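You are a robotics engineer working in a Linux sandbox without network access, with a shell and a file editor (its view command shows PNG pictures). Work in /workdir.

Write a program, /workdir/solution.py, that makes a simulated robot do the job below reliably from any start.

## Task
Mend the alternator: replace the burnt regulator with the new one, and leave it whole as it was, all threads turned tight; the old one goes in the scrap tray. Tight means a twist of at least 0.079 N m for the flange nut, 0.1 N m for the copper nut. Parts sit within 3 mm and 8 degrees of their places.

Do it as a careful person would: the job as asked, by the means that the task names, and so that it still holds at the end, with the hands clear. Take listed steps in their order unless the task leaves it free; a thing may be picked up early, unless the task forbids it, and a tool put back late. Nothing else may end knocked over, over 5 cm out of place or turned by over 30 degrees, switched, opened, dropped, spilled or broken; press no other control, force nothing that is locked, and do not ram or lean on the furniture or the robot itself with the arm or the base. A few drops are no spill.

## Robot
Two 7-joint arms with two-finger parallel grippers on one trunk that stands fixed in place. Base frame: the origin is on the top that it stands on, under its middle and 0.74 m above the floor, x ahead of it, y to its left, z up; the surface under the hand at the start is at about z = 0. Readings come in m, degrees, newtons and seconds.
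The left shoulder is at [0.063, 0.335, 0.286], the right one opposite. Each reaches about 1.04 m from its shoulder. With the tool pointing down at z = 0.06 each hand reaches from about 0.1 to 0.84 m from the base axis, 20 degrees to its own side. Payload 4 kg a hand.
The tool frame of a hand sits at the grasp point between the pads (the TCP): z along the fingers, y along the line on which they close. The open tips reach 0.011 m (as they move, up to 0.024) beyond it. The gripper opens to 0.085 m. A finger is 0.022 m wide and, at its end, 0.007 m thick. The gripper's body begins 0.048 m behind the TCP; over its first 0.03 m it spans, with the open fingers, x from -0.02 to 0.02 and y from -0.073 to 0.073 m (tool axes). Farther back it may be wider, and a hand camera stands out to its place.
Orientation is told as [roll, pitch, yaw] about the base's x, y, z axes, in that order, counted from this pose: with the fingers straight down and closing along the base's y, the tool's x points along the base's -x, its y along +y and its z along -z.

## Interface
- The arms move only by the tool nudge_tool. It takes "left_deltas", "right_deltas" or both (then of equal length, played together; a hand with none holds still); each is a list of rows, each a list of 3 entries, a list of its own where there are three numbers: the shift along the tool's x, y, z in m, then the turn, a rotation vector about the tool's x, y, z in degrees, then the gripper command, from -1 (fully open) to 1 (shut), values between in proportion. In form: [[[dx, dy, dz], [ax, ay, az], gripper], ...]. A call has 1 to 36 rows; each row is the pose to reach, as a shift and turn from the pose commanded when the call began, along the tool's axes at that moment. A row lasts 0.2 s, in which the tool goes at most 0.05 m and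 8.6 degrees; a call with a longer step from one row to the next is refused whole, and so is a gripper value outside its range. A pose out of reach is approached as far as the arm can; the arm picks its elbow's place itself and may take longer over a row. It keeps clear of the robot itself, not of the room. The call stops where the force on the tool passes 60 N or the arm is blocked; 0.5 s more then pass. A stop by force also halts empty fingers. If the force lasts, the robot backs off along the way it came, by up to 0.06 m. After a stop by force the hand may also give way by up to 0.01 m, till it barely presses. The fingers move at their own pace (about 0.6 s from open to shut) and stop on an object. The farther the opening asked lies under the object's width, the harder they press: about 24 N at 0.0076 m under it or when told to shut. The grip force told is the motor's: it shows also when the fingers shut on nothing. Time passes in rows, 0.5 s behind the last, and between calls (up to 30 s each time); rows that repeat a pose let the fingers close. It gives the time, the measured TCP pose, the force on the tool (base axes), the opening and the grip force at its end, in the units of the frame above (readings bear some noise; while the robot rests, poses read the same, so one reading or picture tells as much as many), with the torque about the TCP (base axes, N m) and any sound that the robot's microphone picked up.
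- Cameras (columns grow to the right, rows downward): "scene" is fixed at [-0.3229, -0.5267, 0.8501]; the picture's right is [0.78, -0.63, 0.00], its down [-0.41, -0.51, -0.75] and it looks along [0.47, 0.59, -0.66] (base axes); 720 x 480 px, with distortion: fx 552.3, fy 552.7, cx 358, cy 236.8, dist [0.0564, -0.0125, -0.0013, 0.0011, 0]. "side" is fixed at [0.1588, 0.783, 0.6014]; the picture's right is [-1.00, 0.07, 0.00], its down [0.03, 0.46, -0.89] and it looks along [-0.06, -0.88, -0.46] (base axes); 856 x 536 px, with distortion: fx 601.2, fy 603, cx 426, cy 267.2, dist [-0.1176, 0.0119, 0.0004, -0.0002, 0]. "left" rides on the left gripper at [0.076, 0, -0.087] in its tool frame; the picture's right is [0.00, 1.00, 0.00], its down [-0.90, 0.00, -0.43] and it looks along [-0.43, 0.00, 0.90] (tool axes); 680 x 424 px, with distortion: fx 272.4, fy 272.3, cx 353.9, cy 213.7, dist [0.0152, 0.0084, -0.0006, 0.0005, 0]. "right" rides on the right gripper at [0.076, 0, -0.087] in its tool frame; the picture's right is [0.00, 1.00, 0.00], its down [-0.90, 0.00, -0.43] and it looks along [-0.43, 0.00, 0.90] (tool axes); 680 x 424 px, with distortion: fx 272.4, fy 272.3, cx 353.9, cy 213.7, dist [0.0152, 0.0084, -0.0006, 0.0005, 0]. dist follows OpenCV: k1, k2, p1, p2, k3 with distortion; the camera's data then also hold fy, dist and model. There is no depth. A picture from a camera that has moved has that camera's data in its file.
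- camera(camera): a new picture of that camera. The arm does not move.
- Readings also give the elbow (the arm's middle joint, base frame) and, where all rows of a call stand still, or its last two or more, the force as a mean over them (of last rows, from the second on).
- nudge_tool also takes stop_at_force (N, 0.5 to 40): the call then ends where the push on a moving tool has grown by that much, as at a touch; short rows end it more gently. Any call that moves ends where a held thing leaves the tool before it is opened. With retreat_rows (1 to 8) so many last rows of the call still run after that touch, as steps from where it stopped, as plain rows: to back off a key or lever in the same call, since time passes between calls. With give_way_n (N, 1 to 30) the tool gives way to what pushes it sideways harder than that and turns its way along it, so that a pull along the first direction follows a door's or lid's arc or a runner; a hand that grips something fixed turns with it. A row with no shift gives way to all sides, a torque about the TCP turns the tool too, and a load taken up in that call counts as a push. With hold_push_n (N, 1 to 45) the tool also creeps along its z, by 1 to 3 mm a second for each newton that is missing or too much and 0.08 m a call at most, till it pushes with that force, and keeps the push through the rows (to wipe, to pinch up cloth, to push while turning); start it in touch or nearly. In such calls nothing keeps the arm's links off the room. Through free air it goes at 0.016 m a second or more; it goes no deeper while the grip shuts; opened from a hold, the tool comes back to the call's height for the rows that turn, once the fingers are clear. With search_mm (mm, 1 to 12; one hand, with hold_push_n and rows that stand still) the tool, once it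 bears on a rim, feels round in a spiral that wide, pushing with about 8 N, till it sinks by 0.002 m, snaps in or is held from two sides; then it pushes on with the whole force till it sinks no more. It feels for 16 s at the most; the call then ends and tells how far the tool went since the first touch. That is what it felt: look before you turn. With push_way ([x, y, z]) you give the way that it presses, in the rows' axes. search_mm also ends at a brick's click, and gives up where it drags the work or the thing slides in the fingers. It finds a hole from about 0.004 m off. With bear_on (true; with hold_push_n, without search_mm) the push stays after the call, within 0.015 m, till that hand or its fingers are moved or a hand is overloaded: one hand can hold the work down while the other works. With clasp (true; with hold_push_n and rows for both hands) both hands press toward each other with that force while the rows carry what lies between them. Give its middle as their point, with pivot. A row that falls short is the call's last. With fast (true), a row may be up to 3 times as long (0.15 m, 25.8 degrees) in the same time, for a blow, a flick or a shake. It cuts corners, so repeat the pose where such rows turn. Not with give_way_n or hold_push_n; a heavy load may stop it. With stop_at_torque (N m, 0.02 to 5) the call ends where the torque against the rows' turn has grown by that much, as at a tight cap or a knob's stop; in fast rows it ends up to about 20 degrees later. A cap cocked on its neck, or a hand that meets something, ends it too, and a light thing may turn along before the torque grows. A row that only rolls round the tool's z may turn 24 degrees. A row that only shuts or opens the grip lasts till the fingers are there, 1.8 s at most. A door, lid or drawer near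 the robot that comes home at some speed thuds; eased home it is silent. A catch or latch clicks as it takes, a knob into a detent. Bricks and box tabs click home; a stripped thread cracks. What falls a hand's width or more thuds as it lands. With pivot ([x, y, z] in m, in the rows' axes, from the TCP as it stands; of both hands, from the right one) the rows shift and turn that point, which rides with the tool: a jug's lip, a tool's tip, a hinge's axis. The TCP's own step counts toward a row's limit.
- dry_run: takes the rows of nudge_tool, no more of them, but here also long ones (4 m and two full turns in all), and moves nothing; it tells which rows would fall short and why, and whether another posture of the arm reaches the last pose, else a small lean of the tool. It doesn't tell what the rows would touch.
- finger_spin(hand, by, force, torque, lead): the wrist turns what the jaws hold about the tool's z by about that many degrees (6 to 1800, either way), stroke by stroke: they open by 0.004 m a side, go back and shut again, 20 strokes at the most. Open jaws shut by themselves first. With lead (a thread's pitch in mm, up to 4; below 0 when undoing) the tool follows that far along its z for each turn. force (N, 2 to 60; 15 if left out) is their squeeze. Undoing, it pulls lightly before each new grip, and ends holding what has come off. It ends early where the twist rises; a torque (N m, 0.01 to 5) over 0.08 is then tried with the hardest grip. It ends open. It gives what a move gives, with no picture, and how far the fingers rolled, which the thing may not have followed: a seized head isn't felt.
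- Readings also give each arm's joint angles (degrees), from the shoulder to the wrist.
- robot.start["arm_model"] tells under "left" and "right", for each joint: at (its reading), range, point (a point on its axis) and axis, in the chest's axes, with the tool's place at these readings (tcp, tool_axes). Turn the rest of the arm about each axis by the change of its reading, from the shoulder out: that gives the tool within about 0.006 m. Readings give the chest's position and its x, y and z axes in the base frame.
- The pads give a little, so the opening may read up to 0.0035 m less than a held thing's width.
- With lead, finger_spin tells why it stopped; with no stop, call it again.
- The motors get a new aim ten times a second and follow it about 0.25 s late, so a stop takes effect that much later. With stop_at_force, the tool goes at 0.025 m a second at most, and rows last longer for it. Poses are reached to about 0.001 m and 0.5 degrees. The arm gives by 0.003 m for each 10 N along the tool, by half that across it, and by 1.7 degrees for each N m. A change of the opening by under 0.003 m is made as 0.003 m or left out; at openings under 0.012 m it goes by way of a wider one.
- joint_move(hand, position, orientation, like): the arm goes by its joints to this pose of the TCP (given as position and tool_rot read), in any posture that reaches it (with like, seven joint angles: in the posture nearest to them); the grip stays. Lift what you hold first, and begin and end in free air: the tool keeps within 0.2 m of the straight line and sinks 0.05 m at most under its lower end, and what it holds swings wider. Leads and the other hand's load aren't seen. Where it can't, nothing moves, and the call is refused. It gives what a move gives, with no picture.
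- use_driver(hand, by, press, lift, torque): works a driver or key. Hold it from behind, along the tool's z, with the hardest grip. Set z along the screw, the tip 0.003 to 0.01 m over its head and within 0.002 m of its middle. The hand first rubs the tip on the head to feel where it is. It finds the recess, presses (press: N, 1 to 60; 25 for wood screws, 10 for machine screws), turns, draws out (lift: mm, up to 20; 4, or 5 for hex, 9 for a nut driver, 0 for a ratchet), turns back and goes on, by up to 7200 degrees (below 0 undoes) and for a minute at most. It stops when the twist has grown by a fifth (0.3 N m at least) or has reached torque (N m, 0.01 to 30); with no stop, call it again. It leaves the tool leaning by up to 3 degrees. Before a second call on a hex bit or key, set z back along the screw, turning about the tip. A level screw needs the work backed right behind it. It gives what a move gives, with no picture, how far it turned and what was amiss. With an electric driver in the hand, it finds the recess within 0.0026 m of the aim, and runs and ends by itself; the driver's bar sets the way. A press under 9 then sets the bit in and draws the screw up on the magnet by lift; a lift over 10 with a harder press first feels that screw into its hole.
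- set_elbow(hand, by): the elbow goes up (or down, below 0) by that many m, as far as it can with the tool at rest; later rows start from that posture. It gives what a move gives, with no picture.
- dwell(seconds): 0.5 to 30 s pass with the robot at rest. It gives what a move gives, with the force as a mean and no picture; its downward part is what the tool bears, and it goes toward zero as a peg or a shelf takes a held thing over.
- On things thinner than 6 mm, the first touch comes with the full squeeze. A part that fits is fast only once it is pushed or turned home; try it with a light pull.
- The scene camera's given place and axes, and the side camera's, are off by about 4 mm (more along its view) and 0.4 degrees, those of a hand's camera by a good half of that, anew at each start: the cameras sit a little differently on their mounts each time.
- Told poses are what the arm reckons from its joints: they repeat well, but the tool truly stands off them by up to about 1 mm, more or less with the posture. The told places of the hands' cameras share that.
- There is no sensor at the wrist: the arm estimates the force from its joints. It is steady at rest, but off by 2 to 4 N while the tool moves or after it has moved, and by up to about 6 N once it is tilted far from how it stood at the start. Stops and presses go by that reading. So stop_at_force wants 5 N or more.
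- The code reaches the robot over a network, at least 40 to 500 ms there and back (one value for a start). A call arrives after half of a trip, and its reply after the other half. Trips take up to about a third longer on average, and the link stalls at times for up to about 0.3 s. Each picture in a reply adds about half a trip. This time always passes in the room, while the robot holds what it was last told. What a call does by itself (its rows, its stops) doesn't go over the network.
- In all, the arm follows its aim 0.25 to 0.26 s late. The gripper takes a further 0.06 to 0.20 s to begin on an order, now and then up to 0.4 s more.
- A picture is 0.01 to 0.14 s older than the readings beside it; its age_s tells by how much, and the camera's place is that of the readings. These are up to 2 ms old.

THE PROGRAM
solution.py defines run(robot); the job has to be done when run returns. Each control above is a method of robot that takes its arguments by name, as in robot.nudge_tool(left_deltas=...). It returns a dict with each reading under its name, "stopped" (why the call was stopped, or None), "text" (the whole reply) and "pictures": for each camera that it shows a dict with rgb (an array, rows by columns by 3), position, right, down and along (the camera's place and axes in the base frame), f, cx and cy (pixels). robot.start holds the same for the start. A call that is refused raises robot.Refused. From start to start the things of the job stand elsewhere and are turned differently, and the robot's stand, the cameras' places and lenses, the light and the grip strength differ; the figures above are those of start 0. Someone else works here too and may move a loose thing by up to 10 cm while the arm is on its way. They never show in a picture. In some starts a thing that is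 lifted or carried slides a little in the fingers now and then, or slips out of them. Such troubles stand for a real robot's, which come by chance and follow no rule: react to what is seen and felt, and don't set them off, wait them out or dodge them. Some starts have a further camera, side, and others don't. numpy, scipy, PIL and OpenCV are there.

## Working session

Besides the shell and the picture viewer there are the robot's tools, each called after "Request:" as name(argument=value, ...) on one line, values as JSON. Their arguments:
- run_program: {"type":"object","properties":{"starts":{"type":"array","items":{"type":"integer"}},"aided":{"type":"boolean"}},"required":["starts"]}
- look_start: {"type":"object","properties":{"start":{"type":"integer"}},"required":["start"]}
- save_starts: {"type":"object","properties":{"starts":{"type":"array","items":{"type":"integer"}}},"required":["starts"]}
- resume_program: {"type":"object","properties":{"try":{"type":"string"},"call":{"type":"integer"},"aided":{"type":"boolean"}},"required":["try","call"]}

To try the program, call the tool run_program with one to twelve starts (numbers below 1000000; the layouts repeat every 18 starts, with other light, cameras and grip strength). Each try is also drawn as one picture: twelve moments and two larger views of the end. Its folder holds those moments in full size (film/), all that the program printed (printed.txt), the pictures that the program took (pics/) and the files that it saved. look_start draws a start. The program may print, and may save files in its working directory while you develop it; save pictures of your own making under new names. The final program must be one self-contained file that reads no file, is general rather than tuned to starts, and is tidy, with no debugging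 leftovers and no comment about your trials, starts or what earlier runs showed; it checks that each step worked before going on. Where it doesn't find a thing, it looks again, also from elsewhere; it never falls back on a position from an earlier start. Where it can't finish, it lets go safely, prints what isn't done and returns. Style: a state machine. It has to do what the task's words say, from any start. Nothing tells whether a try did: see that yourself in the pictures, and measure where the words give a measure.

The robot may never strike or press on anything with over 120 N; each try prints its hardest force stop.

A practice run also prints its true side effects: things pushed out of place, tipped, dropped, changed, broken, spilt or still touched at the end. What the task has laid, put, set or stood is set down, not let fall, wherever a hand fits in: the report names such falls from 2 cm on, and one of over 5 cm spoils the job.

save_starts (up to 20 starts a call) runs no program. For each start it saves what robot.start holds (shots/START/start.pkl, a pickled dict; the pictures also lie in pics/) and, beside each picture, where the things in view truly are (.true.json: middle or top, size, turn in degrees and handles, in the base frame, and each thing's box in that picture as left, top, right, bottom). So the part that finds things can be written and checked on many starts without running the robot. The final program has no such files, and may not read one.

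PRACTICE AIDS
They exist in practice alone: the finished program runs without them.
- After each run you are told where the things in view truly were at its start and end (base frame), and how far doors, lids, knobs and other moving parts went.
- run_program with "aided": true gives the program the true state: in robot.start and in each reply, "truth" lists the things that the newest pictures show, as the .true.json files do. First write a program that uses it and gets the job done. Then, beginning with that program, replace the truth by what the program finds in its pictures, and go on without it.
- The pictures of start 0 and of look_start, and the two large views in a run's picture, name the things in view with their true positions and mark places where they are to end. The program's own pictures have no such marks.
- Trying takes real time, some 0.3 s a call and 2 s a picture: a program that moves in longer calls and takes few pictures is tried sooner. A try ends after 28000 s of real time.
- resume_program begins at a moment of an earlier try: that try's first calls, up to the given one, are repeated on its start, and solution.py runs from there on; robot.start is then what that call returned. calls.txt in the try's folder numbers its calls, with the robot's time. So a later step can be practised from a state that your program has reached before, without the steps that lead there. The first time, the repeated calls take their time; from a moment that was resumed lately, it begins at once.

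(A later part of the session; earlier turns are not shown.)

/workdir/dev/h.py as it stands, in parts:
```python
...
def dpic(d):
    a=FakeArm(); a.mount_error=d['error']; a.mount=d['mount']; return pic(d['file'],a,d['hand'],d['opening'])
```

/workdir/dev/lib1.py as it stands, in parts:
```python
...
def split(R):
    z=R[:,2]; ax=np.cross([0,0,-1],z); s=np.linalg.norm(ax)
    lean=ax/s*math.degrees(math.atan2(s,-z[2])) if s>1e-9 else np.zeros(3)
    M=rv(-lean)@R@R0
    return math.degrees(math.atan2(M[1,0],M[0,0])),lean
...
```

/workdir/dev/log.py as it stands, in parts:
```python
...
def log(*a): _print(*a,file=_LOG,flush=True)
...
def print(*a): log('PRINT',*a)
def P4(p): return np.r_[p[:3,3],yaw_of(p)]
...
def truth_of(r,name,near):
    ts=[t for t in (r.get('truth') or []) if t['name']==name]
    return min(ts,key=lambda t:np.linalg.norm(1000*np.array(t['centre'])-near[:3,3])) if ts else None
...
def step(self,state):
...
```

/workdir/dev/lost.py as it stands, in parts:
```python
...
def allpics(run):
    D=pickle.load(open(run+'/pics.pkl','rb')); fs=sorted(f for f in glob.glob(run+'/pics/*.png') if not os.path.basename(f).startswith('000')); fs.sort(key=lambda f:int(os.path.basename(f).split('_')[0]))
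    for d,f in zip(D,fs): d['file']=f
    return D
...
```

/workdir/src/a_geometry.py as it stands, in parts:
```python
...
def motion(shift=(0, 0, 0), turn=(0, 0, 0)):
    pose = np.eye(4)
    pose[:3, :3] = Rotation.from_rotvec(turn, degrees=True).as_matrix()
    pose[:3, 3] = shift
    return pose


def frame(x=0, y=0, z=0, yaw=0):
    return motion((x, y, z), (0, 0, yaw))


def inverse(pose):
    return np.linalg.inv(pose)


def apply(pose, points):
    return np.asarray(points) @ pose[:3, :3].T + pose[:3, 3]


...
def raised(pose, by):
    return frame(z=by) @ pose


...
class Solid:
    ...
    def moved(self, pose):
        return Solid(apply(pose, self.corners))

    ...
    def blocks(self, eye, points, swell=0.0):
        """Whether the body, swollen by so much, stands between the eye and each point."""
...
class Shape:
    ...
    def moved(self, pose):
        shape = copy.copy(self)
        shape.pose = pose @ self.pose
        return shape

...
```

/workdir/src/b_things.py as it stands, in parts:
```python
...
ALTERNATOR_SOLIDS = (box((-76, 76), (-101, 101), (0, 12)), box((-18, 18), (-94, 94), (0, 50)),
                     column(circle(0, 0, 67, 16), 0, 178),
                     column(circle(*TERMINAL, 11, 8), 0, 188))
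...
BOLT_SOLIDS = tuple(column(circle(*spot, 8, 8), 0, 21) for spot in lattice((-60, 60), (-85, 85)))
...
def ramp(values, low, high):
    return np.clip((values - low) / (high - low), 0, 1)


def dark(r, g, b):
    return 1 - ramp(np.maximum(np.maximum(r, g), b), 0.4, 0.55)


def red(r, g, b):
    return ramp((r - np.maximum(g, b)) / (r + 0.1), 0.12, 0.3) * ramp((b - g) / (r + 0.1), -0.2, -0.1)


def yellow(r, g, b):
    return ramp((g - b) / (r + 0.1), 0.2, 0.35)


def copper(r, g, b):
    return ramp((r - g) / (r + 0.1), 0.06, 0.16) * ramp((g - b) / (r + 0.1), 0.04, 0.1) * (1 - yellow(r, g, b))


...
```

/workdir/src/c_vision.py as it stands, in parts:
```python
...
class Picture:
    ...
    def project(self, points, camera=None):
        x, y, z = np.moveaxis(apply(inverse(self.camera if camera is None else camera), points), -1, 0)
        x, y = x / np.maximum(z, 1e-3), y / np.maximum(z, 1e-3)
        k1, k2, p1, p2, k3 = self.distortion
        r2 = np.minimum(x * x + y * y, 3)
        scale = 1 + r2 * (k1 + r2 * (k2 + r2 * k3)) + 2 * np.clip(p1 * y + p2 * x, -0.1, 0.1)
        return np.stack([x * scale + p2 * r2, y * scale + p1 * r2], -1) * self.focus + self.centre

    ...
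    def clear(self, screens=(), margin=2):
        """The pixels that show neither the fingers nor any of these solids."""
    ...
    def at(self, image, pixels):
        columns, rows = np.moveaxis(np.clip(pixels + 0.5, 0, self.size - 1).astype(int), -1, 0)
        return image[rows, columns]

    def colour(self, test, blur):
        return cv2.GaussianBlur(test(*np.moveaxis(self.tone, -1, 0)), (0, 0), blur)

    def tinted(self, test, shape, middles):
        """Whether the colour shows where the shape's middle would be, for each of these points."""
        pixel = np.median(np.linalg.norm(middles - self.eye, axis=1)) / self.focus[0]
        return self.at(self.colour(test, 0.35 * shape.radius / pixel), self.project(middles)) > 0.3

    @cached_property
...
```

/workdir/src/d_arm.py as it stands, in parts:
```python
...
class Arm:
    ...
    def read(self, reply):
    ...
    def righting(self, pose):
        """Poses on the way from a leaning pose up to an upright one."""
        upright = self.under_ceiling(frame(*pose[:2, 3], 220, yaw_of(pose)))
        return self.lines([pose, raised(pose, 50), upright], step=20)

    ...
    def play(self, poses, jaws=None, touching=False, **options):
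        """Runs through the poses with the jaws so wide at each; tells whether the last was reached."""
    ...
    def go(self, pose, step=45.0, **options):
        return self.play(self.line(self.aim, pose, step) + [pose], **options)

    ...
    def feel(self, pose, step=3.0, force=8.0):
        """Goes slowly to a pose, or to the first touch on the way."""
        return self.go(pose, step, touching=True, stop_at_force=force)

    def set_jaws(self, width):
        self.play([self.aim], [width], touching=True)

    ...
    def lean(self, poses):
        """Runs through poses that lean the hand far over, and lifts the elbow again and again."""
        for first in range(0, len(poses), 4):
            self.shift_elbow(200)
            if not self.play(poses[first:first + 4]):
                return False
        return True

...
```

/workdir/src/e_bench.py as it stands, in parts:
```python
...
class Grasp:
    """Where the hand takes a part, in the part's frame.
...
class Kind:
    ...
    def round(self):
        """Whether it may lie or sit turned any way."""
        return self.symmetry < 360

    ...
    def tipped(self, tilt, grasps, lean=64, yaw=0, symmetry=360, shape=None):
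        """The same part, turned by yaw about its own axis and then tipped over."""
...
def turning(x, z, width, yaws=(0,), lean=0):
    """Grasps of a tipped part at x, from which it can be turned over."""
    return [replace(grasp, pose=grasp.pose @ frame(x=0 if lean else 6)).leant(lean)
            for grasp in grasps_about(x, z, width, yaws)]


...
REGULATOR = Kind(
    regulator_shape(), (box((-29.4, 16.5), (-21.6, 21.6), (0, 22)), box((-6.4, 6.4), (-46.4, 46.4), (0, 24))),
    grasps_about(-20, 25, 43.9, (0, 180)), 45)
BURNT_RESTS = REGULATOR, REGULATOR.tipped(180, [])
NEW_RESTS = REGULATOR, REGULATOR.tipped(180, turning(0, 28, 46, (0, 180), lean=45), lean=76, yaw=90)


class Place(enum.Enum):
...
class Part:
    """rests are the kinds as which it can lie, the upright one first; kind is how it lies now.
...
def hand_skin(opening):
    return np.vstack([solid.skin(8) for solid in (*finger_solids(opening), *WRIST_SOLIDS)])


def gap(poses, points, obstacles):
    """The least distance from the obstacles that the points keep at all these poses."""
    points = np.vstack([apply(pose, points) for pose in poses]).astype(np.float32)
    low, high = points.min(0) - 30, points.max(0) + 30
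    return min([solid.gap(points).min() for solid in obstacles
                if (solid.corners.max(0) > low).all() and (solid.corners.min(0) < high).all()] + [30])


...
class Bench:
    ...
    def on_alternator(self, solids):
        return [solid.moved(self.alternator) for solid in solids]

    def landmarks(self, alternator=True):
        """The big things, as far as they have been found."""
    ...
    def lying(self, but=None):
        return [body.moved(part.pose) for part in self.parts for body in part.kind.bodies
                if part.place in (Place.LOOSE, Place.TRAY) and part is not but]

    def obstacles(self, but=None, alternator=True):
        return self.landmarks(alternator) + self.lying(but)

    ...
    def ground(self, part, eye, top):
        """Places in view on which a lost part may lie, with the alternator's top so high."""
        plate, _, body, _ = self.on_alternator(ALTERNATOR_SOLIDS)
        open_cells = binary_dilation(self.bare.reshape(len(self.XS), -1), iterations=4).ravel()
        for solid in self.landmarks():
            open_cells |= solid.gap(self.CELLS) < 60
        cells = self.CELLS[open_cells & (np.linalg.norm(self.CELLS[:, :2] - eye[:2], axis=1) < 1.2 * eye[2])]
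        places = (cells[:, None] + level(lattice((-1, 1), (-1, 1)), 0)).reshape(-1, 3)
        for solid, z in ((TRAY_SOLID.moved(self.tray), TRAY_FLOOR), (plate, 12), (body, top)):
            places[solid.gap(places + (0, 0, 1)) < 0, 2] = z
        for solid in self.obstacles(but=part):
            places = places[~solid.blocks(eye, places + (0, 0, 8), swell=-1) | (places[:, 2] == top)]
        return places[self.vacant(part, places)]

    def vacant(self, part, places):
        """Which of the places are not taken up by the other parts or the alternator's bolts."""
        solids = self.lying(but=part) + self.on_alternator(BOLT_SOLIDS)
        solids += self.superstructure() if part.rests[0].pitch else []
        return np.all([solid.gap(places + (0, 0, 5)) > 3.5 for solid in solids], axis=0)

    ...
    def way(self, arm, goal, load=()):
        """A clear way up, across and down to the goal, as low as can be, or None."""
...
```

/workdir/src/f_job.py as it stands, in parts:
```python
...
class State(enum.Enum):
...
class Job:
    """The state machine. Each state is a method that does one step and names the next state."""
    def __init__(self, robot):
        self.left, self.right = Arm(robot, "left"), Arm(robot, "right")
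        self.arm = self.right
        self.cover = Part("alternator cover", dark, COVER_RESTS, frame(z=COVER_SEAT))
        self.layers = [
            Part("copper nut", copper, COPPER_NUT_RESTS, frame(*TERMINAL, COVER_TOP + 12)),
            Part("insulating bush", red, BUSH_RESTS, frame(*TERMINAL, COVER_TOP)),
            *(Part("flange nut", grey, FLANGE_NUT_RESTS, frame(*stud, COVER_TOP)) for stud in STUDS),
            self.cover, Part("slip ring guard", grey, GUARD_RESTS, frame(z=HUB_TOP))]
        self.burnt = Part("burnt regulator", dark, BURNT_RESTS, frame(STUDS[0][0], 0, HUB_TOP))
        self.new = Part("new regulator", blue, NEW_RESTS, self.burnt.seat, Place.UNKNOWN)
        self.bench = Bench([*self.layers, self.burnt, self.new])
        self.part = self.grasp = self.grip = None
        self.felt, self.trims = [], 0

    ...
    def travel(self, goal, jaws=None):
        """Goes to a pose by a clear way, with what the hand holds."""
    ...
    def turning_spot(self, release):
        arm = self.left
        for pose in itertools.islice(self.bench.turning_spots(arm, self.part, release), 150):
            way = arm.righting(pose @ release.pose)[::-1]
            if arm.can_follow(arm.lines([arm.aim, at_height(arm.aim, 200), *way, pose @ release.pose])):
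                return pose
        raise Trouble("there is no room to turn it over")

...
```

```bash
cd /workdir && cat dev/lost.py; cat dev/l.sh; grep -n "DROP\|NOTE [^e]" runs/036_start123/log.txt | cut -c1-200 | head -40; grep -n "DROP\|NOTE [^e]" runs/036_start126/log.txt | cut -c1-200 | head -50
```

```text
exec(open('/workdir/dev/h.py').read())
def allpics(run):
    D=pickle.load(open(run+'/pics.pkl','rb')); fs=sorted(f for f in glob.glob(run+'/pics/*.png') if not os.path.basename(f).startswith('000')); fs.sort(key=lambda f:int(os.path.basename(f).split('_')[0]))
    for d,f in zip(D,fs): d['file']=f
    return D
def best_view(run,a,b,name,near=None):
    D=[d for d in allpics(run) if a<=d['n']<=b]; T=[t for d in D for t in d['truth'] or [] if t['name']==name and (near is None or math.dist(1000*np.array(t['centre'][:2]),near)<30)]
    c=1000*np.array(T[-1]['centre']) if T else np.array([*near,10]); out=[]
    for d in D:
        p=dpic(d); u=p.project(c[None])[0]
        if 60<u[0]<620 and 40<u[1]<330 and p.at(p.clear(),u[None])[0]: out.append((np.linalg.norm(p.eye-c),d['n'],p,u))
    return T and T[-1],sorted(out,key=lambda o:o[0])
def crop(p,u,half,size=300,txt=''):
    sc=size/2/half; M=np.array([[sc,0,sc*(half-u[0])],[0,sc,sc*(half-u[1])]]); im=cv2.warpAffine(bgr(p),M,(size,size),flags=cv2.INTER_CUBIC); cv2.putText(im,txt,(3,12),0,.42,(0,255,255)); return im
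if __name__=='__main__':
    ims=[]
    for spec in sys.argv[1:]:
        s,a,b,name,*near=spec.split(','); run='runs/'+s; t,V=best_view(run,int(a),int(b),name,tuple(map(float,near)) or None)
        print(spec,t and (t['centre'],t['yaw'],t['tilt']),[(v[1],round(v[0])) for v in V[:5]])
        if V: r,n,p,u=V[0]; ims.append(crop(p,u,(110 if 'cover' in name else 80 if 'reg' in name else 45)*272/r,txt='%s %d'%(s[9:],n)))
    grid(ims,5)
#!/bin/bash
# l.sh RUN from to : compact log between two call numbers
awk -v a=$2 -v b=$3 '/^  [0-9]+ /{n=$1} n>=a&&n<=b&&!/ pic$/' /workdir/runs/$1/log.txt | sed 's/ q=\[[^]]*\]//; s/ Tz=[-0-9.]*//; s/ gf=[0-9.]*//; s/  */ /g; s/\[ /[/g; s/, /,/g' | cut -c1-${4:-170}
117:NOTE untwist
164:DROP alternator cover [200.5 119.8 269.5 -60.1]
166:NOTE HAND [([0.2, 0.121, 0.153], -90.0, 0)]
178:NOTE OK alternator cover
182:DROP alternator cover [338.5  19.8 269.7 -53.7]
184:NOTE HAND [([0.32, 0.034, 0.031], -40.0, 6)]
218:NOTE OK alternator cover
222:DROP alternator cover [ 280.3 -136.3  255.7  -65. ]
224:NOTE HAND [([0.554, -0.179, 0.024], -125.0, 180)]
280:NOTE HAND [([0.55, -0.045, 0.024], -27.0, 0)]
305:NOTE OK alternator cover
321:DROP slip ring guard [242.8  90.7 231.  -15. ]
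323:NOTE HAND []
450:NOTE OK slip ring guard
466:DROP burnt regulator [182.4  36.6 224.7 -34.2]
468:NOTE HAND [([0.11, -0.11, 0.012], -89.0, 168)]
672:NOTE LOST burnt regulator
680:NOTE LOOSE [([0.064, -0.101, 0.012], -73.0, 0)]
706:NOTE LOOSE [([0.062, -0.101, 0.012], -73.0, 0)]
739:NOTE LOOSE [([0.061, -0.1, 0.012], -73.0, 0)]
778:NOTE HAND [([0.191, -0.264, 0.037], -57.0, 0)]
797:DROP new regulator [237.4 -11.9 224.2 -81.4]
799:NOTE HAND [([0.238, -0.003, 0.015], -175.0, 8)]
848:NOTE OK new regulator
850:DROP new regulator [ 335.7 -161.8  224.2 -163.6]
852:NOTE HAND [([0.414, -0.186, 0.023], -160.0, 90)]
911:NOTE LOST new regulator
157:NOTE HAND [([0.151, 0.07, 0.153], -90.0, 0)]
172:DROP alternator cover [242.8 217.2 255.1 -34.1]
174:NOTE HAND [([0.279, 0.216, 0.024], -159.0, 0)]
201:NOTE OK alternator cover
205:DROP alternator cover [ 223.5 -150.7  269.7  -68.8]
207:NOTE HAND [([0.303, -0.225, 0.025], -54.0, 177)]
245:NOTE HAND [([0.381, 0.001, 0.407], -14.0, 2)]
249:NOTE HAND [([0.381, 0.001, 0.407], -14.0, 2)]
253:NOTE HAND [([0.381, 0.001, 0.407], -14.0, 2)]
257:NOTE HAND [([0.381, 0.001, 0.407], -14.0, 2)]
261:NOTE HAND [([0.381, 0.001, 0.407], -14.0, 2)]
265:NOTE HAND [([0.381, 0.001, 0.407], -14.0, 2)]
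269:NOTE LOST alternator cover
281:DROP slip ring guard [237.  174.7 245.5  -7.5]
283:NOTE HAND []
327:NOTE LOOSE []
360:NOTE LOOSE []
408:NOTE LOOSE []
441:NOTE LOOSE []
480:NOTE LOOSE []
505:NOTE LOST slip ring guard
516:DROP burnt regulator [110.6  38.6 224.  -14.5]
518:NOTE HAND [([0.116, 0.07, 0.151], -45.0, 90)]
643:NOTE LOST burnt regulator
651:NOTE LOOSE [([-0.048, -0.132, 0.012], 36.0, 0)]
679:DROP new regulator [  69.4   19.9  329.6 -150.5]
681:NOTE HAND [([0.047, -0.186, 0.028], 176.0, 90)]
771:NOTE LOST new regulator
```

```bash
cd /workdir && python3 dev/lost.py "036_start123,466,666,burnt regulator" "036_start123,835,904,new regulator" "036_start126,480,612,burnt regulator" "036_start126,647,748,new regulator" "036_start126,248,469,slip ring guard"; dev/l.sh 036_start126 212 240
```

```text
036_start123,466,666,burnt regulator ([0.11, -0.11, 0.012], -89.0, 168) [(572, 145), (657, 145), (493, 145), (508, 146), (530, 146)]
036_start123,835,904,new regulator ([0.414, -0.186, 0.023], -160.0, 90) [(886, 140), (856, 140), (901, 143), (859, 145), (904, 148)]
036_start126,480,612,burnt regulator ([0.116, 0.07, 0.151], -45.0, 90) [(570, 146), (594, 151), (486, 152), (567, 159), (495, 171)]
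036_start126,647,748,new regulator ([0.047, -0.186, 0.028], 176.0, 90) [(723, 140), (701, 146), (714, 155), (710, 161), (720, 182)]
036_start126,248,469,slip ring guard ([0.084, 0.254, 0.015], -156.0, 90) [(263, 308), (266, 367)]
 214 [598] l 7 [208.4 -248. 218.7 -75.7] w=41.5 F=[-1.1,-0.7,-0.1] T abs [303. -225. -4. 36.] tilt 177 
 places [[303.0,-225.0,0.0],[287.0,-231.0,0.0],[303.0,-241.0,0.0],[43.0,-121.0,0.0],[161.0,-25.0,12.0],[161.0,19.0,134.0]] true [([303,-225,25],177)]
 217 [632] l 12 [275.6 -211. 102.2 -26.4] w=41.5 F=[0.0,-0.8,0.3] T [31. -0.7 -106.1 62.4] tilt 177 
 rests 1 [(180,1.41,[302.0,-225.0,0.0,36.0]),(0.0,0.64,[305.0,-227.0,0.0,56.0])] bare True true ([303,-225,25],177)
STATE PICK_UP alternator cover 180 call 218 t 632 cpu 742
 220 [638] l 9 [243.7 -248.1 97.1 -69.1] w=19.5 F=[-1.1,0.3,1.9] T abs [303. -225. -4. 36.] tilt 177 
 sight alternator cover 180 1.30 vs guess [0.2 -0.2 0. 0. 0. 0. ] vs true [-0.3 -0.4 4. 0. ] tilt 177
 223 [641] l 4 [243.8 -248.4 81.9 -69. ] w=19.5 F=[-2.1,-1.4,2.0] T abs [303. -225. -4. 36.] tilt 177 
 224 [644] l 7 [244. -248.2 51.8 -69. ] w=19.5 F=[-1.2,-0.6,0.2] T abs [303. -225. -4. 36.] tilt 177 
 225 [645] l 1 [244.4 -248.2 52.4 -68.9] w=3.1 F=[-2.0,0.1,1.5] T abs [305. -225. -3. 35.] tilt 177 
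 226 [647] l 5 [244.8 -248. 72.2 -69. ] w=3.1 F=[-1.5,-0.9,-2.7] T abs [304. -226. 15. 35.] tilt 177 
STATE HAND_OVER alternator cover 180 call 226 t 647 cpu 742
 228 [652] l 19 [380.3 1.2 439. 0.1] w=3.1 F=[-1.5,-1.5,-0.7] T abs [381. 65. 382. 104.] tilt 177 
 229 [655] l 13 [379.9 0.8 439.3 0.3] w=3.1 F=[0.6,1.8,-4.4] T [1.2 141.2 -29.3 92.7] tilt 90 
 230 [659] r 13 [379. -133.7 376.5 -0.3] w=85.3 F=[5.1,-1.2,-1.8] T abs [380. -28. 298. 93.] tilt 90 
 231 [663] r 16 [378.9 -63.4 376.1 0.5] w=85.3 F=[4.1,-1.4,-0.4] T [1. -78.1 -35.4 92.5] tilt 90 
 232 [665] r 1 [378.8 -63.6 375.8 0.2] w=27.9 F=[4.3,-1.1,-0.4] T [1.5 -77.9 -35.3 92.8] tilt 90 
 233 [666] l 1 [379.8 0.7 439.1 0.5] w=40.9 F=[0.0,1.9,-3.6] T [1.1 141.1 -28.5 92.5] tilt 90 
 234 [670] l 14 [300. 520.9 418.6 3.2] w=40.9 F=[-0.8,-1.5,0.1] T abs [380. -28. 298. 93.] tilt 90 
 235 [673] r 13 [378.9 0.7 440.9 -0.1] w=27.9 F=[-0.6,-0.9,3.0] T [1.7 -0.1 -59.9 76.1] tilt 2 
STATE PUT_ASIDE alternator cover 0.0 call 235 t 673 cpu 742
PRINT alternator cover there is no room for it on the table
NOTE HAND [([0.381,0.001,0.407],-14.0,2)]
STATE BACK_OFF alternator cover 0.0 call 235 t 673 cpu 742
STATE PUT_ASIDE alternator cover 0.0 call 235 t 673 cpu 742
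PRINT alternator cover there is no room for it on the table
NOTE HAND [([0.381,0.001,0.407],-14.0,2)]
STATE BACK_OFF alternator cover 0.0 call 235 t 673 cpu 743
STATE PUT_ASIDE alternator cover 0.0 call 235 t 673 cpu 743
PRINT alternator cover there is no room for it on the table
NOTE HAND [([0.381,0.001,0.407],-14.0,2)]
STATE BACK_OFF alternator cover 0.0 call 235 t 673 cpu 743
STATE PUT_ASIDE alternator cover 0.0 call 235 t 673 cpu 743
PRINT alternator cover there is no room for it on the table
NOTE HAND [([0.381,0.001,0.407],-14.0,2)]
STATE BACK_OFF alternator cover 0.0 call 235 t 673 cpu 743
STATE PUT_ASIDE alternator cover 0.0 call 235 t 673 cpu 743
PRINT alternator cover there is no room for it on the table
NOTE HAND [([0.381,0.001,0.407],-14.0,2)]
STATE BACK_OFF alternator cover 0.0 call 235 t 673 cpu 743
STATE PUT_ASIDE alternator cover 0.0 call 235 t 673 cpu 743
PRINT alternator cover there is no room for it on the table
NOTE HAND [([0.381,0.001,0.407],-14.0,2)]
STATE BACK_OFF alternator cover 0.0 call 235 t 673 cpu 744
STATE PUT_ASIDE alternator cover 0.0 call 235 t 673 cpu 744
PRINT alternator cover there is no room for it on the table
NOTE LOST alternator cover
 236 [676] r 1 [378.6 0.3 440.6 0. ] w=41.5 F=[0.6,-0.5,2.3] T abs [261. 28. 0. -106.] tilt 120 ['heard: thud']
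 237 [678] r 4 [378.5 0.5 485.7 0. ] w=41.5 F=[0.2,0.2,1.3] T abs [270. 40. -26. -123.] tilt 153 
STATE TAKE_OFF slip ring guard 0.0 call 237 t 678 cpu 744
 239 [683] r 20 [301.4 -520. 420.2 -3. ] w=85.3 F=[0.5,-0.7,1.6] 
```

View /workdir/tmp/a.png

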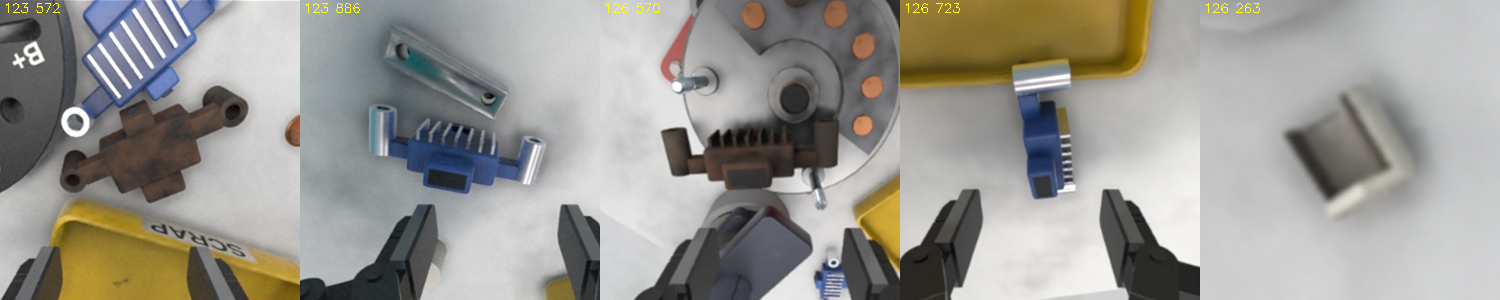

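```bash
cd /workdir && python3 - <<'E'
import glob,re,collections
C=collections.defaultdict(list)
for f in sorted(glob.glob('runs/*/log.txt')):
    L=open(f).read().split('\n'); pend=None
    for i,l in enumerate(L):
        if l.startswith('DROP'): pend=('drop',' '.join(l.split('[')[0].split()[1:]),l)
        elif l.startswith('PRINT') and 'slipped' in l and not pend: pend=('slip',l[6:].split(':')[0].split(' it ')[0],l)
        elif l.startswith('NOTE HAND') and pend:
            m=re.findall(r'\(\[([-\d.]+), ([-\d.]+), ([-\d.]+)\], [-\d.]+, (\d+)\)',l)
            if 'regul' in pend[1]: C[pend[0],pend[1]].append((f[5:8]+f.split('start')[1].split('/')[0].rjust(4),m and (int(m[0][3]),round(1000*float(m[0][2])))))
            pend=None
for k,v in C.items(): print(k,[(a,b) for a,b in v])
E
```

```text
('slip', 'burnt regulator') [('024  10', (0, 146)), ('030 108', (1, 147))]
('slip', 'new regulator') [('024  85', (0, 15))]
('drop', 'burnt regulator') [('025   6', (0, 32)), ('032 124', []), ('032 125', (0, 12)), ('032 128', (0, 12)), ('032 130', (16, 18)), ('035 123', (7, 143)), ('035 125', (0, 12)), ('035 126', (90, 31)), ('035 127', (168, 12)), ('035 129', (145, 20)), ('035 130', (10, 16)), ('036 123', (168, 12)), ('036 126', (90, 151))]
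('drop', 'new regulator') [('032 124', []), ('032 125', (180, 12)), ('032 128', (90, -715)), ('032 130', (42, 25)), ('035 123', (180, 12)), ('035 126', (0, 12)), ('035 127', (180, 12)), ('035 129', (7, 15)), ('035 130', (0, 12)), ('036 123', (8, 15)), ('036 123', (90, 23)), ('036 126', (90, 28))]
```

```bash
cd /workdir && cat dev/h.py; cat dev/tint.py; ls runs | awk -F_ '{print $1}' | uniq -c | tr '\n' ' '; df -h /workdir | tail -1
```

```text
import json,glob,os,sys,time
for f in sorted(glob.glob('/workdir/src/[a-z]_*.py')): exec(compile(open(f).read(),f,'exec'))
np.set_printoptions(precision=2,suppress=True,linewidth=160)
class FakeArm:
    def __init__(s): s.mount_error=np.eye(4)
def rd(f):
    d=json.load(open(f[:-4]+'.json')); d['rgb']=cv2.imread(f)[:,:,::-1].copy(); return d
def pic(f,arm,hand,opening):
    arm.pose=hand; arm.opening=opening
    if not hasattr(arm,'mount'): arm.mount=inverse(hand)@camera_pose(rd(f))
    p=Picture(rd(f),arm); p.file=f; return p
def handpose(p,rpy): return motion(1000*np.array(p),Rotation.from_euler('xyz',rpy,degrees=True).as_rotvec(degrees=True))@frame(yaw=180)
def oldpics(run,arm):
    import re
    L=[l for l in open(run+'/log.txt') if ' p=[' in l]; fs=sorted(glob.glob(run+'/pics/*_left.png'))[1:]
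    out=[]
    for l,f in zip(L,fs):
        m=re.search(r'p=(\[.*?\]).*rot=(\[.*?\]).* w=(\S+)',l); out.append(pic(f,arm,handpose(eval(m[1]),eval(m[2])),1000*float(m[3])))
    return out
def bgr(p,g=0.8): return (np.clip(p.tone*0.8,0,1)**g*255).astype(np.uint8)[...,::-1].copy()
def overlay(p,shape,pose,half=60,sc=4,txt='',size=None):
    P,uv,n=shown_edges(p,shape,pose,p.clear()); c=np.round(p.project(apply(pose,[np.mean(shape.outline,0)]))[0])
    M=np.array([[sc,0,sc*(half-c[0])],[0,sc,sc*(half-c[1])]],float)
    im=cv2.warpAffine(bgr(p),M,(int(2*half*sc),)*2,flags=cv2.INTER_CUBIC)
    for u in uv@M[:,:2].T+M[:,2]: cv2.circle(im,(int(round(u[0])),int(round(u[1]))),1 if sc>2 else 0,(0,255,0),-1)
    cv2.putText(im,txt,(3,12),0,.4,(0,255,255)); return im
def grid(ims,cols,out='tmp/a.png'):
    h=max(i.shape[0] for i in ims); w=max(i.shape[1] for i in ims); M=np.zeros(((len(ims)+cols-1)//cols*h,cols*w,3),np.uint8)
    for k,i in enumerate(ims): M[k//cols*h:k//cols*h+i.shape[0],k%cols*w:k%cols*w+i.shape[1]]=i
    cv2.imwrite(out,M)
def tpose(t):
    c=1000*np.array(t.get('centre',t.get('top'))); dx={'new regulator':6.4,'burnt regulator':6.4,'slip ring guard':2.5}.get(t['name'],0)
    return frame(c[0],c[1],1000*t.get('foot_top_z',[0])[0],t['yaw']+90)@frame(dx)
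def err(a,b,m=360): return np.r_[(a-b)[:3,3],(yaw_of(a)-yaw_of(b)+m/2)%m-m/2].round(1)
import pickle
RESTS={'copper nut':COPPER_NUT_RESTS,'flange nut':FLANGE_NUT_RESTS,'insulating bush':BUSH_RESTS,'alternator cover':COVER_RESTS,'slip ring guard':GUARD_RESTS,'burnt regulator':BURNT_RESTS,'new regulator':NEW_RESTS}
KIND={n:r[0] for n,r in RESTS.items()}
def labelled(run,pred=lambda d:True):
    D=pickle.load(open(run+'/pics.pkl','rb')); fs=sorted(f for f in glob.glob(run+'/pics/*.png') if not os.path.basename(f).startswith('000')); fs.sort(key=lambda f:int(os.path.basename(f).split('_')[0]))
    assert len(fs)==len(D),(run,len(fs),len(D))
    M={}
    for side in {d['side'] for d in D}:
        ms=[inverse(d['hand'])@camera_pose(json.load(open(f[:-4]+'.json'))) for d,f in zip(D,fs) if d['side']==side and d['place']!='HAND']
        v=np.median([np.r_[m[:3,3],turn_of(inverse(ms[0])@m)] for m in ms],0); M[side]=motion(v[:3],turn_of(ms[0]@motion(turn=v[3:])))
    for d,f in zip(D,fs):
        d['file']=f; d['run']=run; d['mount']=M[d['side']]; d['hand']=camera_pose(json.load(open(f[:-4]+'.json')))@inverse(d['mount'])
        if d['part'] and d['place']!='UNKNOWN' and pred(d):
            d['exp']=d['hand']@inverse(d['grip']) if d['place']=='HAND' else d['alt']@d['seat'] if d['place']=='SEAT' else d['pose']
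            ts=[t for t in d['truth'] or [] if t['name']==d['part']]
            d['t']=min(ts,key=lambda t:np.linalg.norm(1000*np.array(t['centre'])-d['exp'][:3,3])) if ts else None
            d['true']=tpose(d['t']) if ts else None
            yield d
def dpic(d):
    a=FakeArm(); a.mount_error=d['error']; a.mount=d['mount']; return pic(d['file'],a,d['hand'],d['opening'])
__name__='x'; exec(open('/workdir/dev/lost.py').read())
import re
def copper(r,g,b):
    warm=(g-b)/(r+0.1)
    return ramp((r-g)/(r+0.1),0.06,0.16)*ramp(warm,0.04,0.1)*(1-ramp(warm,0.3,0.45))
def grey(r,g,b):
    return (1-ramp(np.ptp([r,g,b],axis=0)/(g+0.1),0.15,0.35))*ramp(g,0.2,0.35)
COL={'copper nut':copper,'flange nut':grey,'insulating bush':red,'alternator cover':dark,'slip ring guard':grey,'burnt regulator':dark,'new regulator':blue}
out=collections.defaultdict(list); ims=[]
for run in sorted(glob.glob('runs/032_*')+glob.glob('runs/030_*')):
    try: D={d['n']:d for d in allpics(run)}
    except Exception: continue
    ns=[]
    for l in open(run+'/log.txt'):
        if l.endswith(' pic\n'): ns.append(int(l.split()[0]))
        elif l.startswith('    rests'):
            m=re.search(r'rests (\d) \[\(([\d.]+), ([\d.]+), \[([-\d.]+), ([-\d.]+), ([-\d.]+), ([-\d.]+)',l); t=re.search(r'true \(\[(-?\d+), (-?\d+), (-?\d+)\], (\d+)',l)
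            if not(m and t) or float(m[3])<0.7 or 'mount' not in D[ns[-1]]: continue
            d=D[ns[-1]]; ks=[k for k in RESTS[d['part']] if k.tilt==float(m[2])]
            if not ks: continue
            k=ks[0]; q=frame(*map(float,m.groups()[3:])); p=dpic(d); real=math.dist(q[:2,3],(int(t[1]),int(t[2])))<12
            c=apply(q,[k.shape.outline.mean(0)]); blur=0.35*k.shape.radius/p.pixel_at(q)
            v=float(p.at(p.colour(COL[d['part']],blur)*p.clear(),p.project(c))[0])
            out[d['part'],real].append((round(v,2),float(m[3])))
            if real and v<0.35: ims.append(overlay(p,k.shape,q,half=50,sc=2,txt='%s %s %d %.2f'%(run[5:8]+run[-3:],d['part'][:6],d['n'],v)))
for k in sorted(out):
    v=np.array(out[k]); print(k,len(v),np.percentile(v[:,0],[0,10,25,50,75,90,100]),'pass',(v[:,0]>0.3).sum())
grid(ims[:21],7)
      1 002       1 003       1 004       1 005       1 006       1 007       6 008       1 009       1 010       1 011       1 012      12 013       6 014       2 015      12 016       1 017       6 018       1 019       1 020       1 021       2 022      12 023      12 024      10 025       6 026       2 027       2 028      12 029      12 030       4 031       8 032      12 033       1 034       6 035       2 036 /dev/vda        252G  6.1G   76G   8% /
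```

```bash
cd /workdir && cat > dev/brown.py <<'E'
__name__='x'; exec(open('/workdir/dev/lost.py').read())
out=collections.defaultdict(list)
def brown(r,g,b):
    return ramp((r-b)/(r+0.1),0.08,0.18)*(1-ramp(r,0.55,0.75))*(1-yellow(r,g,b))*(1-red(r,g,b))
def brown2(r,g,b):
    return ramp((r-b)/(r+0.1),0.06,0.14)*dark(r,g,b)
for run in sorted(glob.glob('runs/03[0256]_*')):
    try: D=allpics(run)
    except Exception: continue
    for name in ('burnt regulator','alternator cover','new regulator'):
        n=0
        for d in D[8::3]:
            if 'mount' not in d: continue
            for t in d['truth'] or []:
                if t['name']!=name: continue
                c=1000*np.array(t['centre'])
                if d['part']==name and d['place']=='HAND': continue
                if name=='burnt regulator' and c[2]>100 and d['part'] not in('burnt regulator','slip ring guard'): continue
                p=dpic(d); u=p.project(c[None])
                if not(40<u[0,0]<640 and 30<u[0,1]<330 and p.at(p.clear(margin=15),u)[0]): continue
                if c[2]<100 and any(s.moved(d['alt']).blocks(p.eye,c[None],swell=12)[0] for s in ALTERNATOR_SOLIDS): continue
                blur=0.35*47/(np.linalg.norm(c-p.eye)/272)
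                rgb=p.at(cv2.GaussianBlur(p.tone,(0,0),2),u)[0]
                out[name,c[2]>100].append([*rgb,*(float(p.at(p.colour(f,blur),u)[0]) for f in(dark,copper,brown,brown2))]); n+=1
            if n>=5: break
for k in sorted(out):
    v=np.array(out[k]); print(k,len(v)); print(np.percentile(v,[0,5,50,95,100],axis=0))
E
time python3 dev/brown.py
```

```text
('alternator cover', np.False_) 52
[[0.04 0.04 0.04 0.99 0.   0.   0.  ]
 [0.07 0.07 0.08 0.99 0.   0.   0.  ]
 [0.17 0.17 0.18 1.   0.   0.   0.  ]
 [0.31 0.31 0.32 1.   0.   0.   0.  ]
 [0.33 0.33 0.33 1.   0.   0.   0.01]]
('alternator cover', np.True_) 66
[[0.02 0.03 0.04 0.86 0.   0.   0.  ]
 [0.04 0.04 0.05 0.97 0.   0.   0.  ]
 [0.12 0.13 0.14 0.99 0.01 0.01 0.02]
 [0.29 0.29 0.3  1.   0.03 0.03 0.04]
 [0.36 0.35 0.35 1.   0.15 0.08 0.1 ]]
('burnt regulator', np.False_) 49
[[0.05 0.03 0.03 0.68 0.18 0.39 0.61]
 [0.1  0.07 0.06 0.71 0.36 0.47 0.65]
 [0.22 0.18 0.15 0.84 0.53 0.62 0.82]
 [0.28 0.22 0.19 0.95 0.69 0.74 0.94]
 [0.34 0.27 0.24 0.97 0.8  0.78 0.96]]
('burnt regulator', np.True_) 42
[[0.12 0.09 0.07 0.33 0.16 0.24 0.28]
 [0.16 0.13 0.11 0.63 0.18 0.31 0.42]
 [0.22 0.17 0.14 0.78 0.38 0.5  0.65]
 [0.3  0.3  0.27 0.93 0.59 0.73 0.9 ]
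 [0.44 0.43 0.38 0.93 0.61 0.73 0.91]]
('new regulator', np.False_) 108
[[0.11 0.19 0.27 0.   0.   0.   0.  ]
 [0.19 0.23 0.36 0.01 0.   0.   0.  ]
 [0.48 0.52 0.67 0.16 0.   0.   0.  ]
 [0.75 0.76 0.86 0.45 0.   0.   0.01]
 [0.93 0.95 1.02 1.   0.02 0.03 0.04]]
('new regulator', np.True_) 21
[[0.2  0.19 0.19 0.02 0.   0.   0.  ]
 [0.21 0.2  0.21 0.11 0.   0.   0.  ]
 [0.32 0.31 0.34 0.62 0.   0.   0.  ]
 [0.59 0.6  0.66 0.97 0.   0.01 0.02]
 [0.78 0.79 0.9  0.98 0.   0.02 0.04]]
real	0m38.473s
user	0m35.507s
sys	0m1.126s
```

```bash
cd /workdir && cat > dev/grey.py <<'E'
__name__='x'; exec(open('/workdir/dev/lost.py').read())
out=collections.defaultdict(list)
for run in sorted(glob.glob('runs/03[0256]_*')):
    try: D=allpics(run)
    except Exception: continue
    for name in ('flange nut','slip ring guard','insulating bush','copper nut'):
        n=0
        for d in D[8::2]:
            if 'mount' not in d: continue
            for t in d['truth'] or []:
                if t['name']!=name: continue
                c=1000*np.array(t['centre'])
                if d['part']==name and d['place']=='HAND' or c[2]>100: continue
                p=dpic(d); u=p.project(c[None])
                if not(40<u[0,0]<640 and 30<u[0,1]<330 and p.at(p.clear(margin=15),u)[0]) or np.linalg.norm(c-p.eye)>260: continue
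                if any(s.moved(d['alt']).blocks(p.eye,c[None],swell=12)[0] for s in ALTERNATOR_SOLIDS): continue
                px=np.linalg.norm(c-p.eye)/272
                out[name].append([float(p.at(p.colour(f,0.35*r/px),u)[0]) for f,r in((grey,7),(grey,18.6),(red,10.4),(copper,8.5))]); n+=1
            if n>=5: break
for k in sorted(out):
    v=np.array(out[k]); print(k,len(v)); print(np.percentile(v,[0,5,50,95,100],axis=0).T)
E
time python3 dev/grey.py
```

```text
copper nut 67
[[0.   0.   0.11 0.56 0.6 ]
 [0.17 0.21 0.43 0.59 0.7 ]
 [0.08 0.09 0.2  0.3  0.32]
 [0.4  0.47 0.8  0.98 0.99]]
flange nut 81
[[0.   0.03 0.89 1.   1.  ]
 [0.   0.07 0.97 1.   1.  ]
 [0.   0.   0.   0.   0.  ]
 [0.   0.   0.   0.   0.  ]]
insulating bush 69
[[0.   0.   0.   0.46 0.54]
 [0.   0.01 0.21 0.29 0.33]
 [0.01 0.24 0.89 0.99 1.  ]
 [0.   0.   0.01 0.08 0.14]]
slip ring guard 48
[[0.45 0.74 1.   1.   1.  ]
 [0.42 0.48 1.   1.   1.  ]
 [0.   0.   0.   0.   0.  ]
 [0.   0.   0.   0.   0.04]]
real	1m37.335s
user	1m30.585s
sys	0m3.119s
```

```bash
cd /workdir && cat dev/tip.py; cat dev/drop.py; dev/l.sh 036_start123 226 305 | grep -v "^ [0-9]" | cut -c1-200 | head -60
```

```text
# dev: let each part fall with a lean, then have the program recover it at once
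_rng=np.random.default_rng()
class TipJob(Job):
    tips=collections.Counter(); fails=0; lost=set(); N=2
    def tip(self):
        part,arm=self.part,self.arm; self.tips[part]+=1; self.fails=0
        big=part.rests[0] is REGULATOR
        hand=motion((0,0,_rng.uniform(130,170) if big else _rng.uniform(50,70)),(0,-(_rng.uniform(35,50) if big else _rng.uniform(70,85)),0))
        self.bench.kept_free=[]
        pose=self.turning_spot(Grasp(hand,self.grasp.width,self.grasp.width+24,False))
        *way,up=arm.righting(pose@hand); self.travel(up); arm.lean(way[::-1]); arm.go(pose@hand)
        arm.set_jaws(self.grasp.width+24); arm.robot.dwell(seconds=1.5)
        part.pose,part.place=pose,Place.UNKNOWN; arm.play(arm.righting(arm.aim))
        t=truth_of(arm.robot.last,part.name,pose); log('TIP',part.name,P4(pose),t and (t['centre'],t['tilt']))
        return State.SEARCH
    def wants(self): return self.tips[self.part]<self.N and self.part is not self.cover and self.arm is self.left and self.grasp.serves and not self.part.kind.tilt
    def put_aside(self): return self.tip() if self.wants() else Job.put_aside(self)
    def scrap(self): return self.tip() if self.wants() else Job.scrap(self)
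    def fit(self):
        if self.wants(): return self.tip()
        return State.DONE
    def next(self):
        p=self.part
        if p is not None and p not in self.lost and p is not self.cover and p.place is Place.LOOSE and self.tips[p] and (p.kind.tilt or self.tips[p]<self.N or self.state0=='SEARCH'): return State.PICK_UP
        if self.burnt in self.lost: self.burnt.place=Place.TRAY
        if self.new in self.lost: return State.DONE
        return Job.next(self)
    def run(self):
        state=State.SURVEY; self.state0=None
        while state is not State.DONE:
            try:
                new=self.step(state)
            except (Trouble,self.arm.robot.Refused) as e:
                print(self.part and self.part.name,e); new=State.BACK_OFF
            if state is not State.NEXT: self.state0=state.name
            if new is State.SEARCH:
                self.fails+=1+2*(state is State.BACK_OFF and self.state1=='SEARCH')
                if self.fails>7:
                    log('NOTE LOST',self.part.name); self.lost.add(self.part); self.part.place=Place.LOOSE; self.part.pose=frame(900,0,0); self.fails=0; new=State.NEXT
            self.state1=state.name; state=new
DevJob=TipJob


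# dev: open the fingers at a random moment of each carry, and see whether the program recovers
_rng=np.random.default_rng()
class DropJob(Job):
    drops=collections.Counter(); fails=0; P=1.0; ONLY=None
    def move(self,goal,load):
        part,arm=self.part,self.arm; key=(part,self.burnt.on_top)
        if self.laden and self.state in('PUT_ASIDE','FIT','SCRAP') and not self.drops[key] and not part.kind.tilt and apart(arm.aim,goal)>60:
            self.drops[key]+=1
            poses=self.bench.way(arm,goal,load) if _rng.random()<self.P and (not self.ONLY or any(w in part.name for w in self.ONLY)) else None
            ks=[k for k,p in enumerate(poses or []) if k<33 and apart(p,self.seat(part))>30 and apart(p,poses[-1])>10 and apart(p,arm.aim)>10]
            if ks:
                w=np.array([apart(poses[k],poses[k-1]) if k else 1 for k in ks])+1; k=int(_rng.choice(ks,p=w/w.sum())); k=max(0,k-1)
                some=poses[:k+3]; arm.play(some,[SHUT]*k+[self.grasp.width+10]*(len(some)-k)); arm.robot.dwell(seconds=1.0); self.fails=0
                log('DROP',part.name,P4(poses[k])); raise Trouble('dropped')
        return Job.move(self,goal,load)
    def search_rounds(self): return itertools.islice(Job.search_rounds(self),3)
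    def run(self):
        state=State.SURVEY
        while state is not State.DONE:
            try: new=self.step(state)
            except Exception as e:
                print(self.part and self.part.name,e); new=State.BACK_OFF; self.fails+=1
            if new is State.GIVE_UP or self.fails>5:
                part=self.part; log('NOTE LOST',part.name); self.fails=0; new=State.NEXT; self.let_go()
                if part is self.burnt: part.place=Place.TRAY; part.pose=frame(900,0,0)
                elif part is self.new or part is self.cover: return
                else:
                    gone=[part]+[p for p in self.layers if 'copper' in p.name and 'bush' in part.name and not p.on_top]
                    self.layers=[p for p in self.layers if p not in gone]; part.place=Place.UNKNOWN
            state=State.DONE if new is State.INSPECT else new
DevJob=DropJob
 places [[551.0,-179.0,0.0],[113.0,-77.0,0.0],[111.0,-65.0,0.0],[563.0,-175.0,0.0],[291.0,-23.0,0.0],[279.0,-11.0,0.0]] true [([554,-178,24],180)]
 rests 1 [(180,1.63,[552.0,-180.0,0.0,-35.0]),(0.0,0.83,[554.0,-183.0,0.0,-15.0])] bare True true ([554,-178,24],180)
STATE PICK_UP alternator cover 180 call 235 t 671 cpu 792
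 sight alternator cover 180 1.42 vs guess [-0.4 0.3 0. 0. 0. 0.4] vs true [-2.3 -1.7 0. 0.9] tilt 180
STATE HAND_OVER alternator cover 180 call 243 t 684 cpu 792
STATE PUT_ASIDE alternator cover 0.0 call 252 t 709 cpu 792
 sight alternator cover 0.0 1.03 vs guess [2.9 0.5 0. 0. 0. 1.9] vs true [1.1 2.1 0. 0.3] tilt 0
STATE PICK_UP alternator cover 0.0 call 258 t 719 cpu 792
 sight alternator cover 0.0 1.53 vs guess [-4.5 1.4 0. 0. 0. 0.5] vs true [-2.3 -1.3 0. 0.8] tilt 0
 sight alternator cover 0.0 1.50 vs guess [-0.4 -0.1 0. 0. 0. 0. ] vs true [-2.4 -1.6 0. 0.8] tilt 0
PRINT alternator cover it has slipped out of the fingers
NOTE HAND [([0.55,-0.045,0.024],-27.0,0)]
STATE BACK_OFF alternator cover 0.0 call 271 t 742 cpu 793
STATE SEARCH alternator cover 0.0 call 273 t 745 cpu 793
 places [[549.0,-47.0,0.0],[249.0,-105.0,4.0],[221.0,47.0,12.0],[235.0,57.0,12.0],[285.0,-85.0,4.0],[249.0,73.0,12.0]] true [([550,-45,24],0)]
 rests 1 [(0.0,1.61,[548.0,-46.0,0.0,63.0]),(180,0.61,[552.0,-49.0,0.0,45.0])] bare True true ([550,-45,24],0)
STATE PICK_UP alternator cover 0.0 call 288 t 792 cpu 1055
 sight alternator cover 0.0 1.49 vs guess [-0.2 0.4 0. 0. 0. 0.2] vs true [-2.4 -1. 0. 0.6] tilt 0
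NOTE OK alternator cover
STATE PUT_ASIDE alternator cover 0.0 call 296 t 804 cpu 1056
 sight alternator cover 0.0 1.56 vs guess [-0.8 0.4 0. 0. 0. 0.1] vs true [-1.7 0.4 0. 0.2] tilt 0
STATE TAKE_OFF slip ring guard 0.0 call 302 t 816 cpu 1057
```

```bash
cd /workdir && python3 - <<'E'
import sys
sys.path.insert(0,'dev'); from ed import sub
sub('src/b_things.py',
 ("def red(r, g, b):","def brown(r, g, b):\n    return ramp((r - b) / (r + 0.1), 0.06, 0.14) * dark(r, g, b)\n\n\ndef red(r, g, b):"),
 ("    return ramp((r - g) / (r + 0.1), 0.06, 0.16) * ramp((g - b) / (r + 0.1), 0.04, 0.1) * (1 - yellow(r, g, b))",
  "    warm = ramp((r - g) / (r + 0.1), 0.06, 0.16) * ramp((g - b) / (r + 0.1), 0.04, 0.1)\n    return warm * (1 - yellow(r, g, b))"))
sub('src/f_job.py',('Part("burnt regulator", dark,','Part("burnt regulator", brown,'))
sub('src/c_vision.py',("self.project(middles)) > 0.3\n","self.project(middles)) > 0.35\n"))
sub('src/e_bench.py',
 ("""BURNT_RESTS = REGULATOR, REGULATOR.tipped(180, [])
NEW_RESTS = REGULATOR, REGULATOR.tipped(180, turning(0, 28, 46, (0, 180), lean=45), lean=76, yaw=90)
""","""NEW_RESTS = (REGULATOR, REGULATOR.tipped(90, turning(-5, 45.5, 43.9, lean=26)),
             REGULATOR.tipped(180, turning(0, 28, 46, (0, 180), lean=45), lean=76, yaw=90))
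BURNT_RESTS = (REGULATOR, *(replace(kind, grasps=[]) for kind in NEW_RESTS[1:]))
"""),
 ("""        for solid in self.obstacles(but=part):
            places = places[~solid""","""        for solid in self.landmarks() if part.kind.big else self.obstacles(but=part):
            places = places[~solid"""),
 ("""        \"\"\"Which of the places are not taken up by the other parts or the alternator's bolts.\"\"\"
        solids = self.lying(but=part) + self.on_alternator(BOLT_SOLIDS)
""","""        \"\"\"Which of the places are not taken up by a bolt or a part. A big part may push others away.\"\"\"
        solids = self.on_alternator(BOLT_SOLIDS) + ([] if part.kind.big else self.lying(but=part))
"""))
E
cat > dev/edge.py <<'E'


# dev: stand the new regulator on its edge, and have the program recover it
class EdgeJob(Job):
    tips=0
    def good_grasps(self,arm,grasps,pose,least=0):
        G=Job.good_grasps(self,arm,grasps,pose,least)
        return [g for g in G if g is REGULATOR.grasps[1] or g not in REGULATOR.grasps] if self.tips<2 else G
    def tip(self):
        part,arm=self.part,self.arm; self.tips+=1
        hand=motion(turn=(0,-78,0))
        lowest=min(apply(hand@inverse(self.grip),part.kind.shape.outline)[:,2].min(),apply(hand,hand_skin(44))[:,2].min()-2)
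        hand=raised(hand,1-lowest); self.bench.kept_free=[]
        pose=self.turning_spot(Grasp(hand,self.grasp.width,self.grasp.width+24,False))
        *way,up=arm.righting(pose@hand); self.travel(up); arm.lean(way[::-1]); arm.feel(pose@hand)
        arm.set_jaws(self.grasp.width+24); arm.robot.dwell(seconds=1.5); arm.go(arm.aim@frame(z=40),step=10)
        part.pose,part.place=pose,Place.UNKNOWN; arm.play(arm.righting(arm.aim))
        t=truth_of(arm.robot.last,part.name,pose); log('DROP',part.name,P4(pose),t and (t['centre'],t['tilt']))
        return State.SEARCH
    def next(self): self.part=self.new; return State.PICK_UP
    def put_aside(self):
        if self.arm is self.left and self.grasp.serves and not self.part.kind.tilt:
            log('NOTE OK')
            return self.tip() if self.tips<2 else State.DONE
        return Job.put_aside(self)
    def run(self):
        state=State.SURVEY; fails=0
        while state is not State.DONE and fails<8 and self.arm.robot.n<400:
            try: state=self.step(state)
            except Exception as e:
                print(self.part and self.part.name,e); state=State.BACK_OFF; fails+=1
DevJob=EdgeJob
E
dev/b.sh dev/log.py dev/edge.py; cat > /tmp/t.py <<'E'
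exec(open('/workdir/dev/h.py').read())
k=NEW_RESTS[1]; g=k.grasps[0]; print(g.pose, len(k.other_grasps))
sk=apply(g.pose,hand_skin(round(g.opening))); print(min(s.gap(apply(inverse(k.shape.pose),sk)).min() for s in k.shape.solids))
for k in BURNT_RESTS: print(k.tilt,len(k.grasps),len(k.other_grasps),sorted({round(g.width) for g in k.other_grasps}))
E
python3 /tmp/t.py
```

```text
[[ 0.9   0.    0.44  1.5 ]
 [ 0.    1.    0.    0.  ]
 [-0.44  0.    0.9  48.15]
 [ 0.    0.    0.    1.  ]] 66
4.153040031514813
0.0 2 64 [13, 14, 21, 26, 43, 45, 46, 48, 55, 56]
90 0 66 [22, 24, 26, 27, 43, 44, 46]
180 0 58 [13, 14, 21, 26, 43, 44, 46, 48, 49, 55]
```

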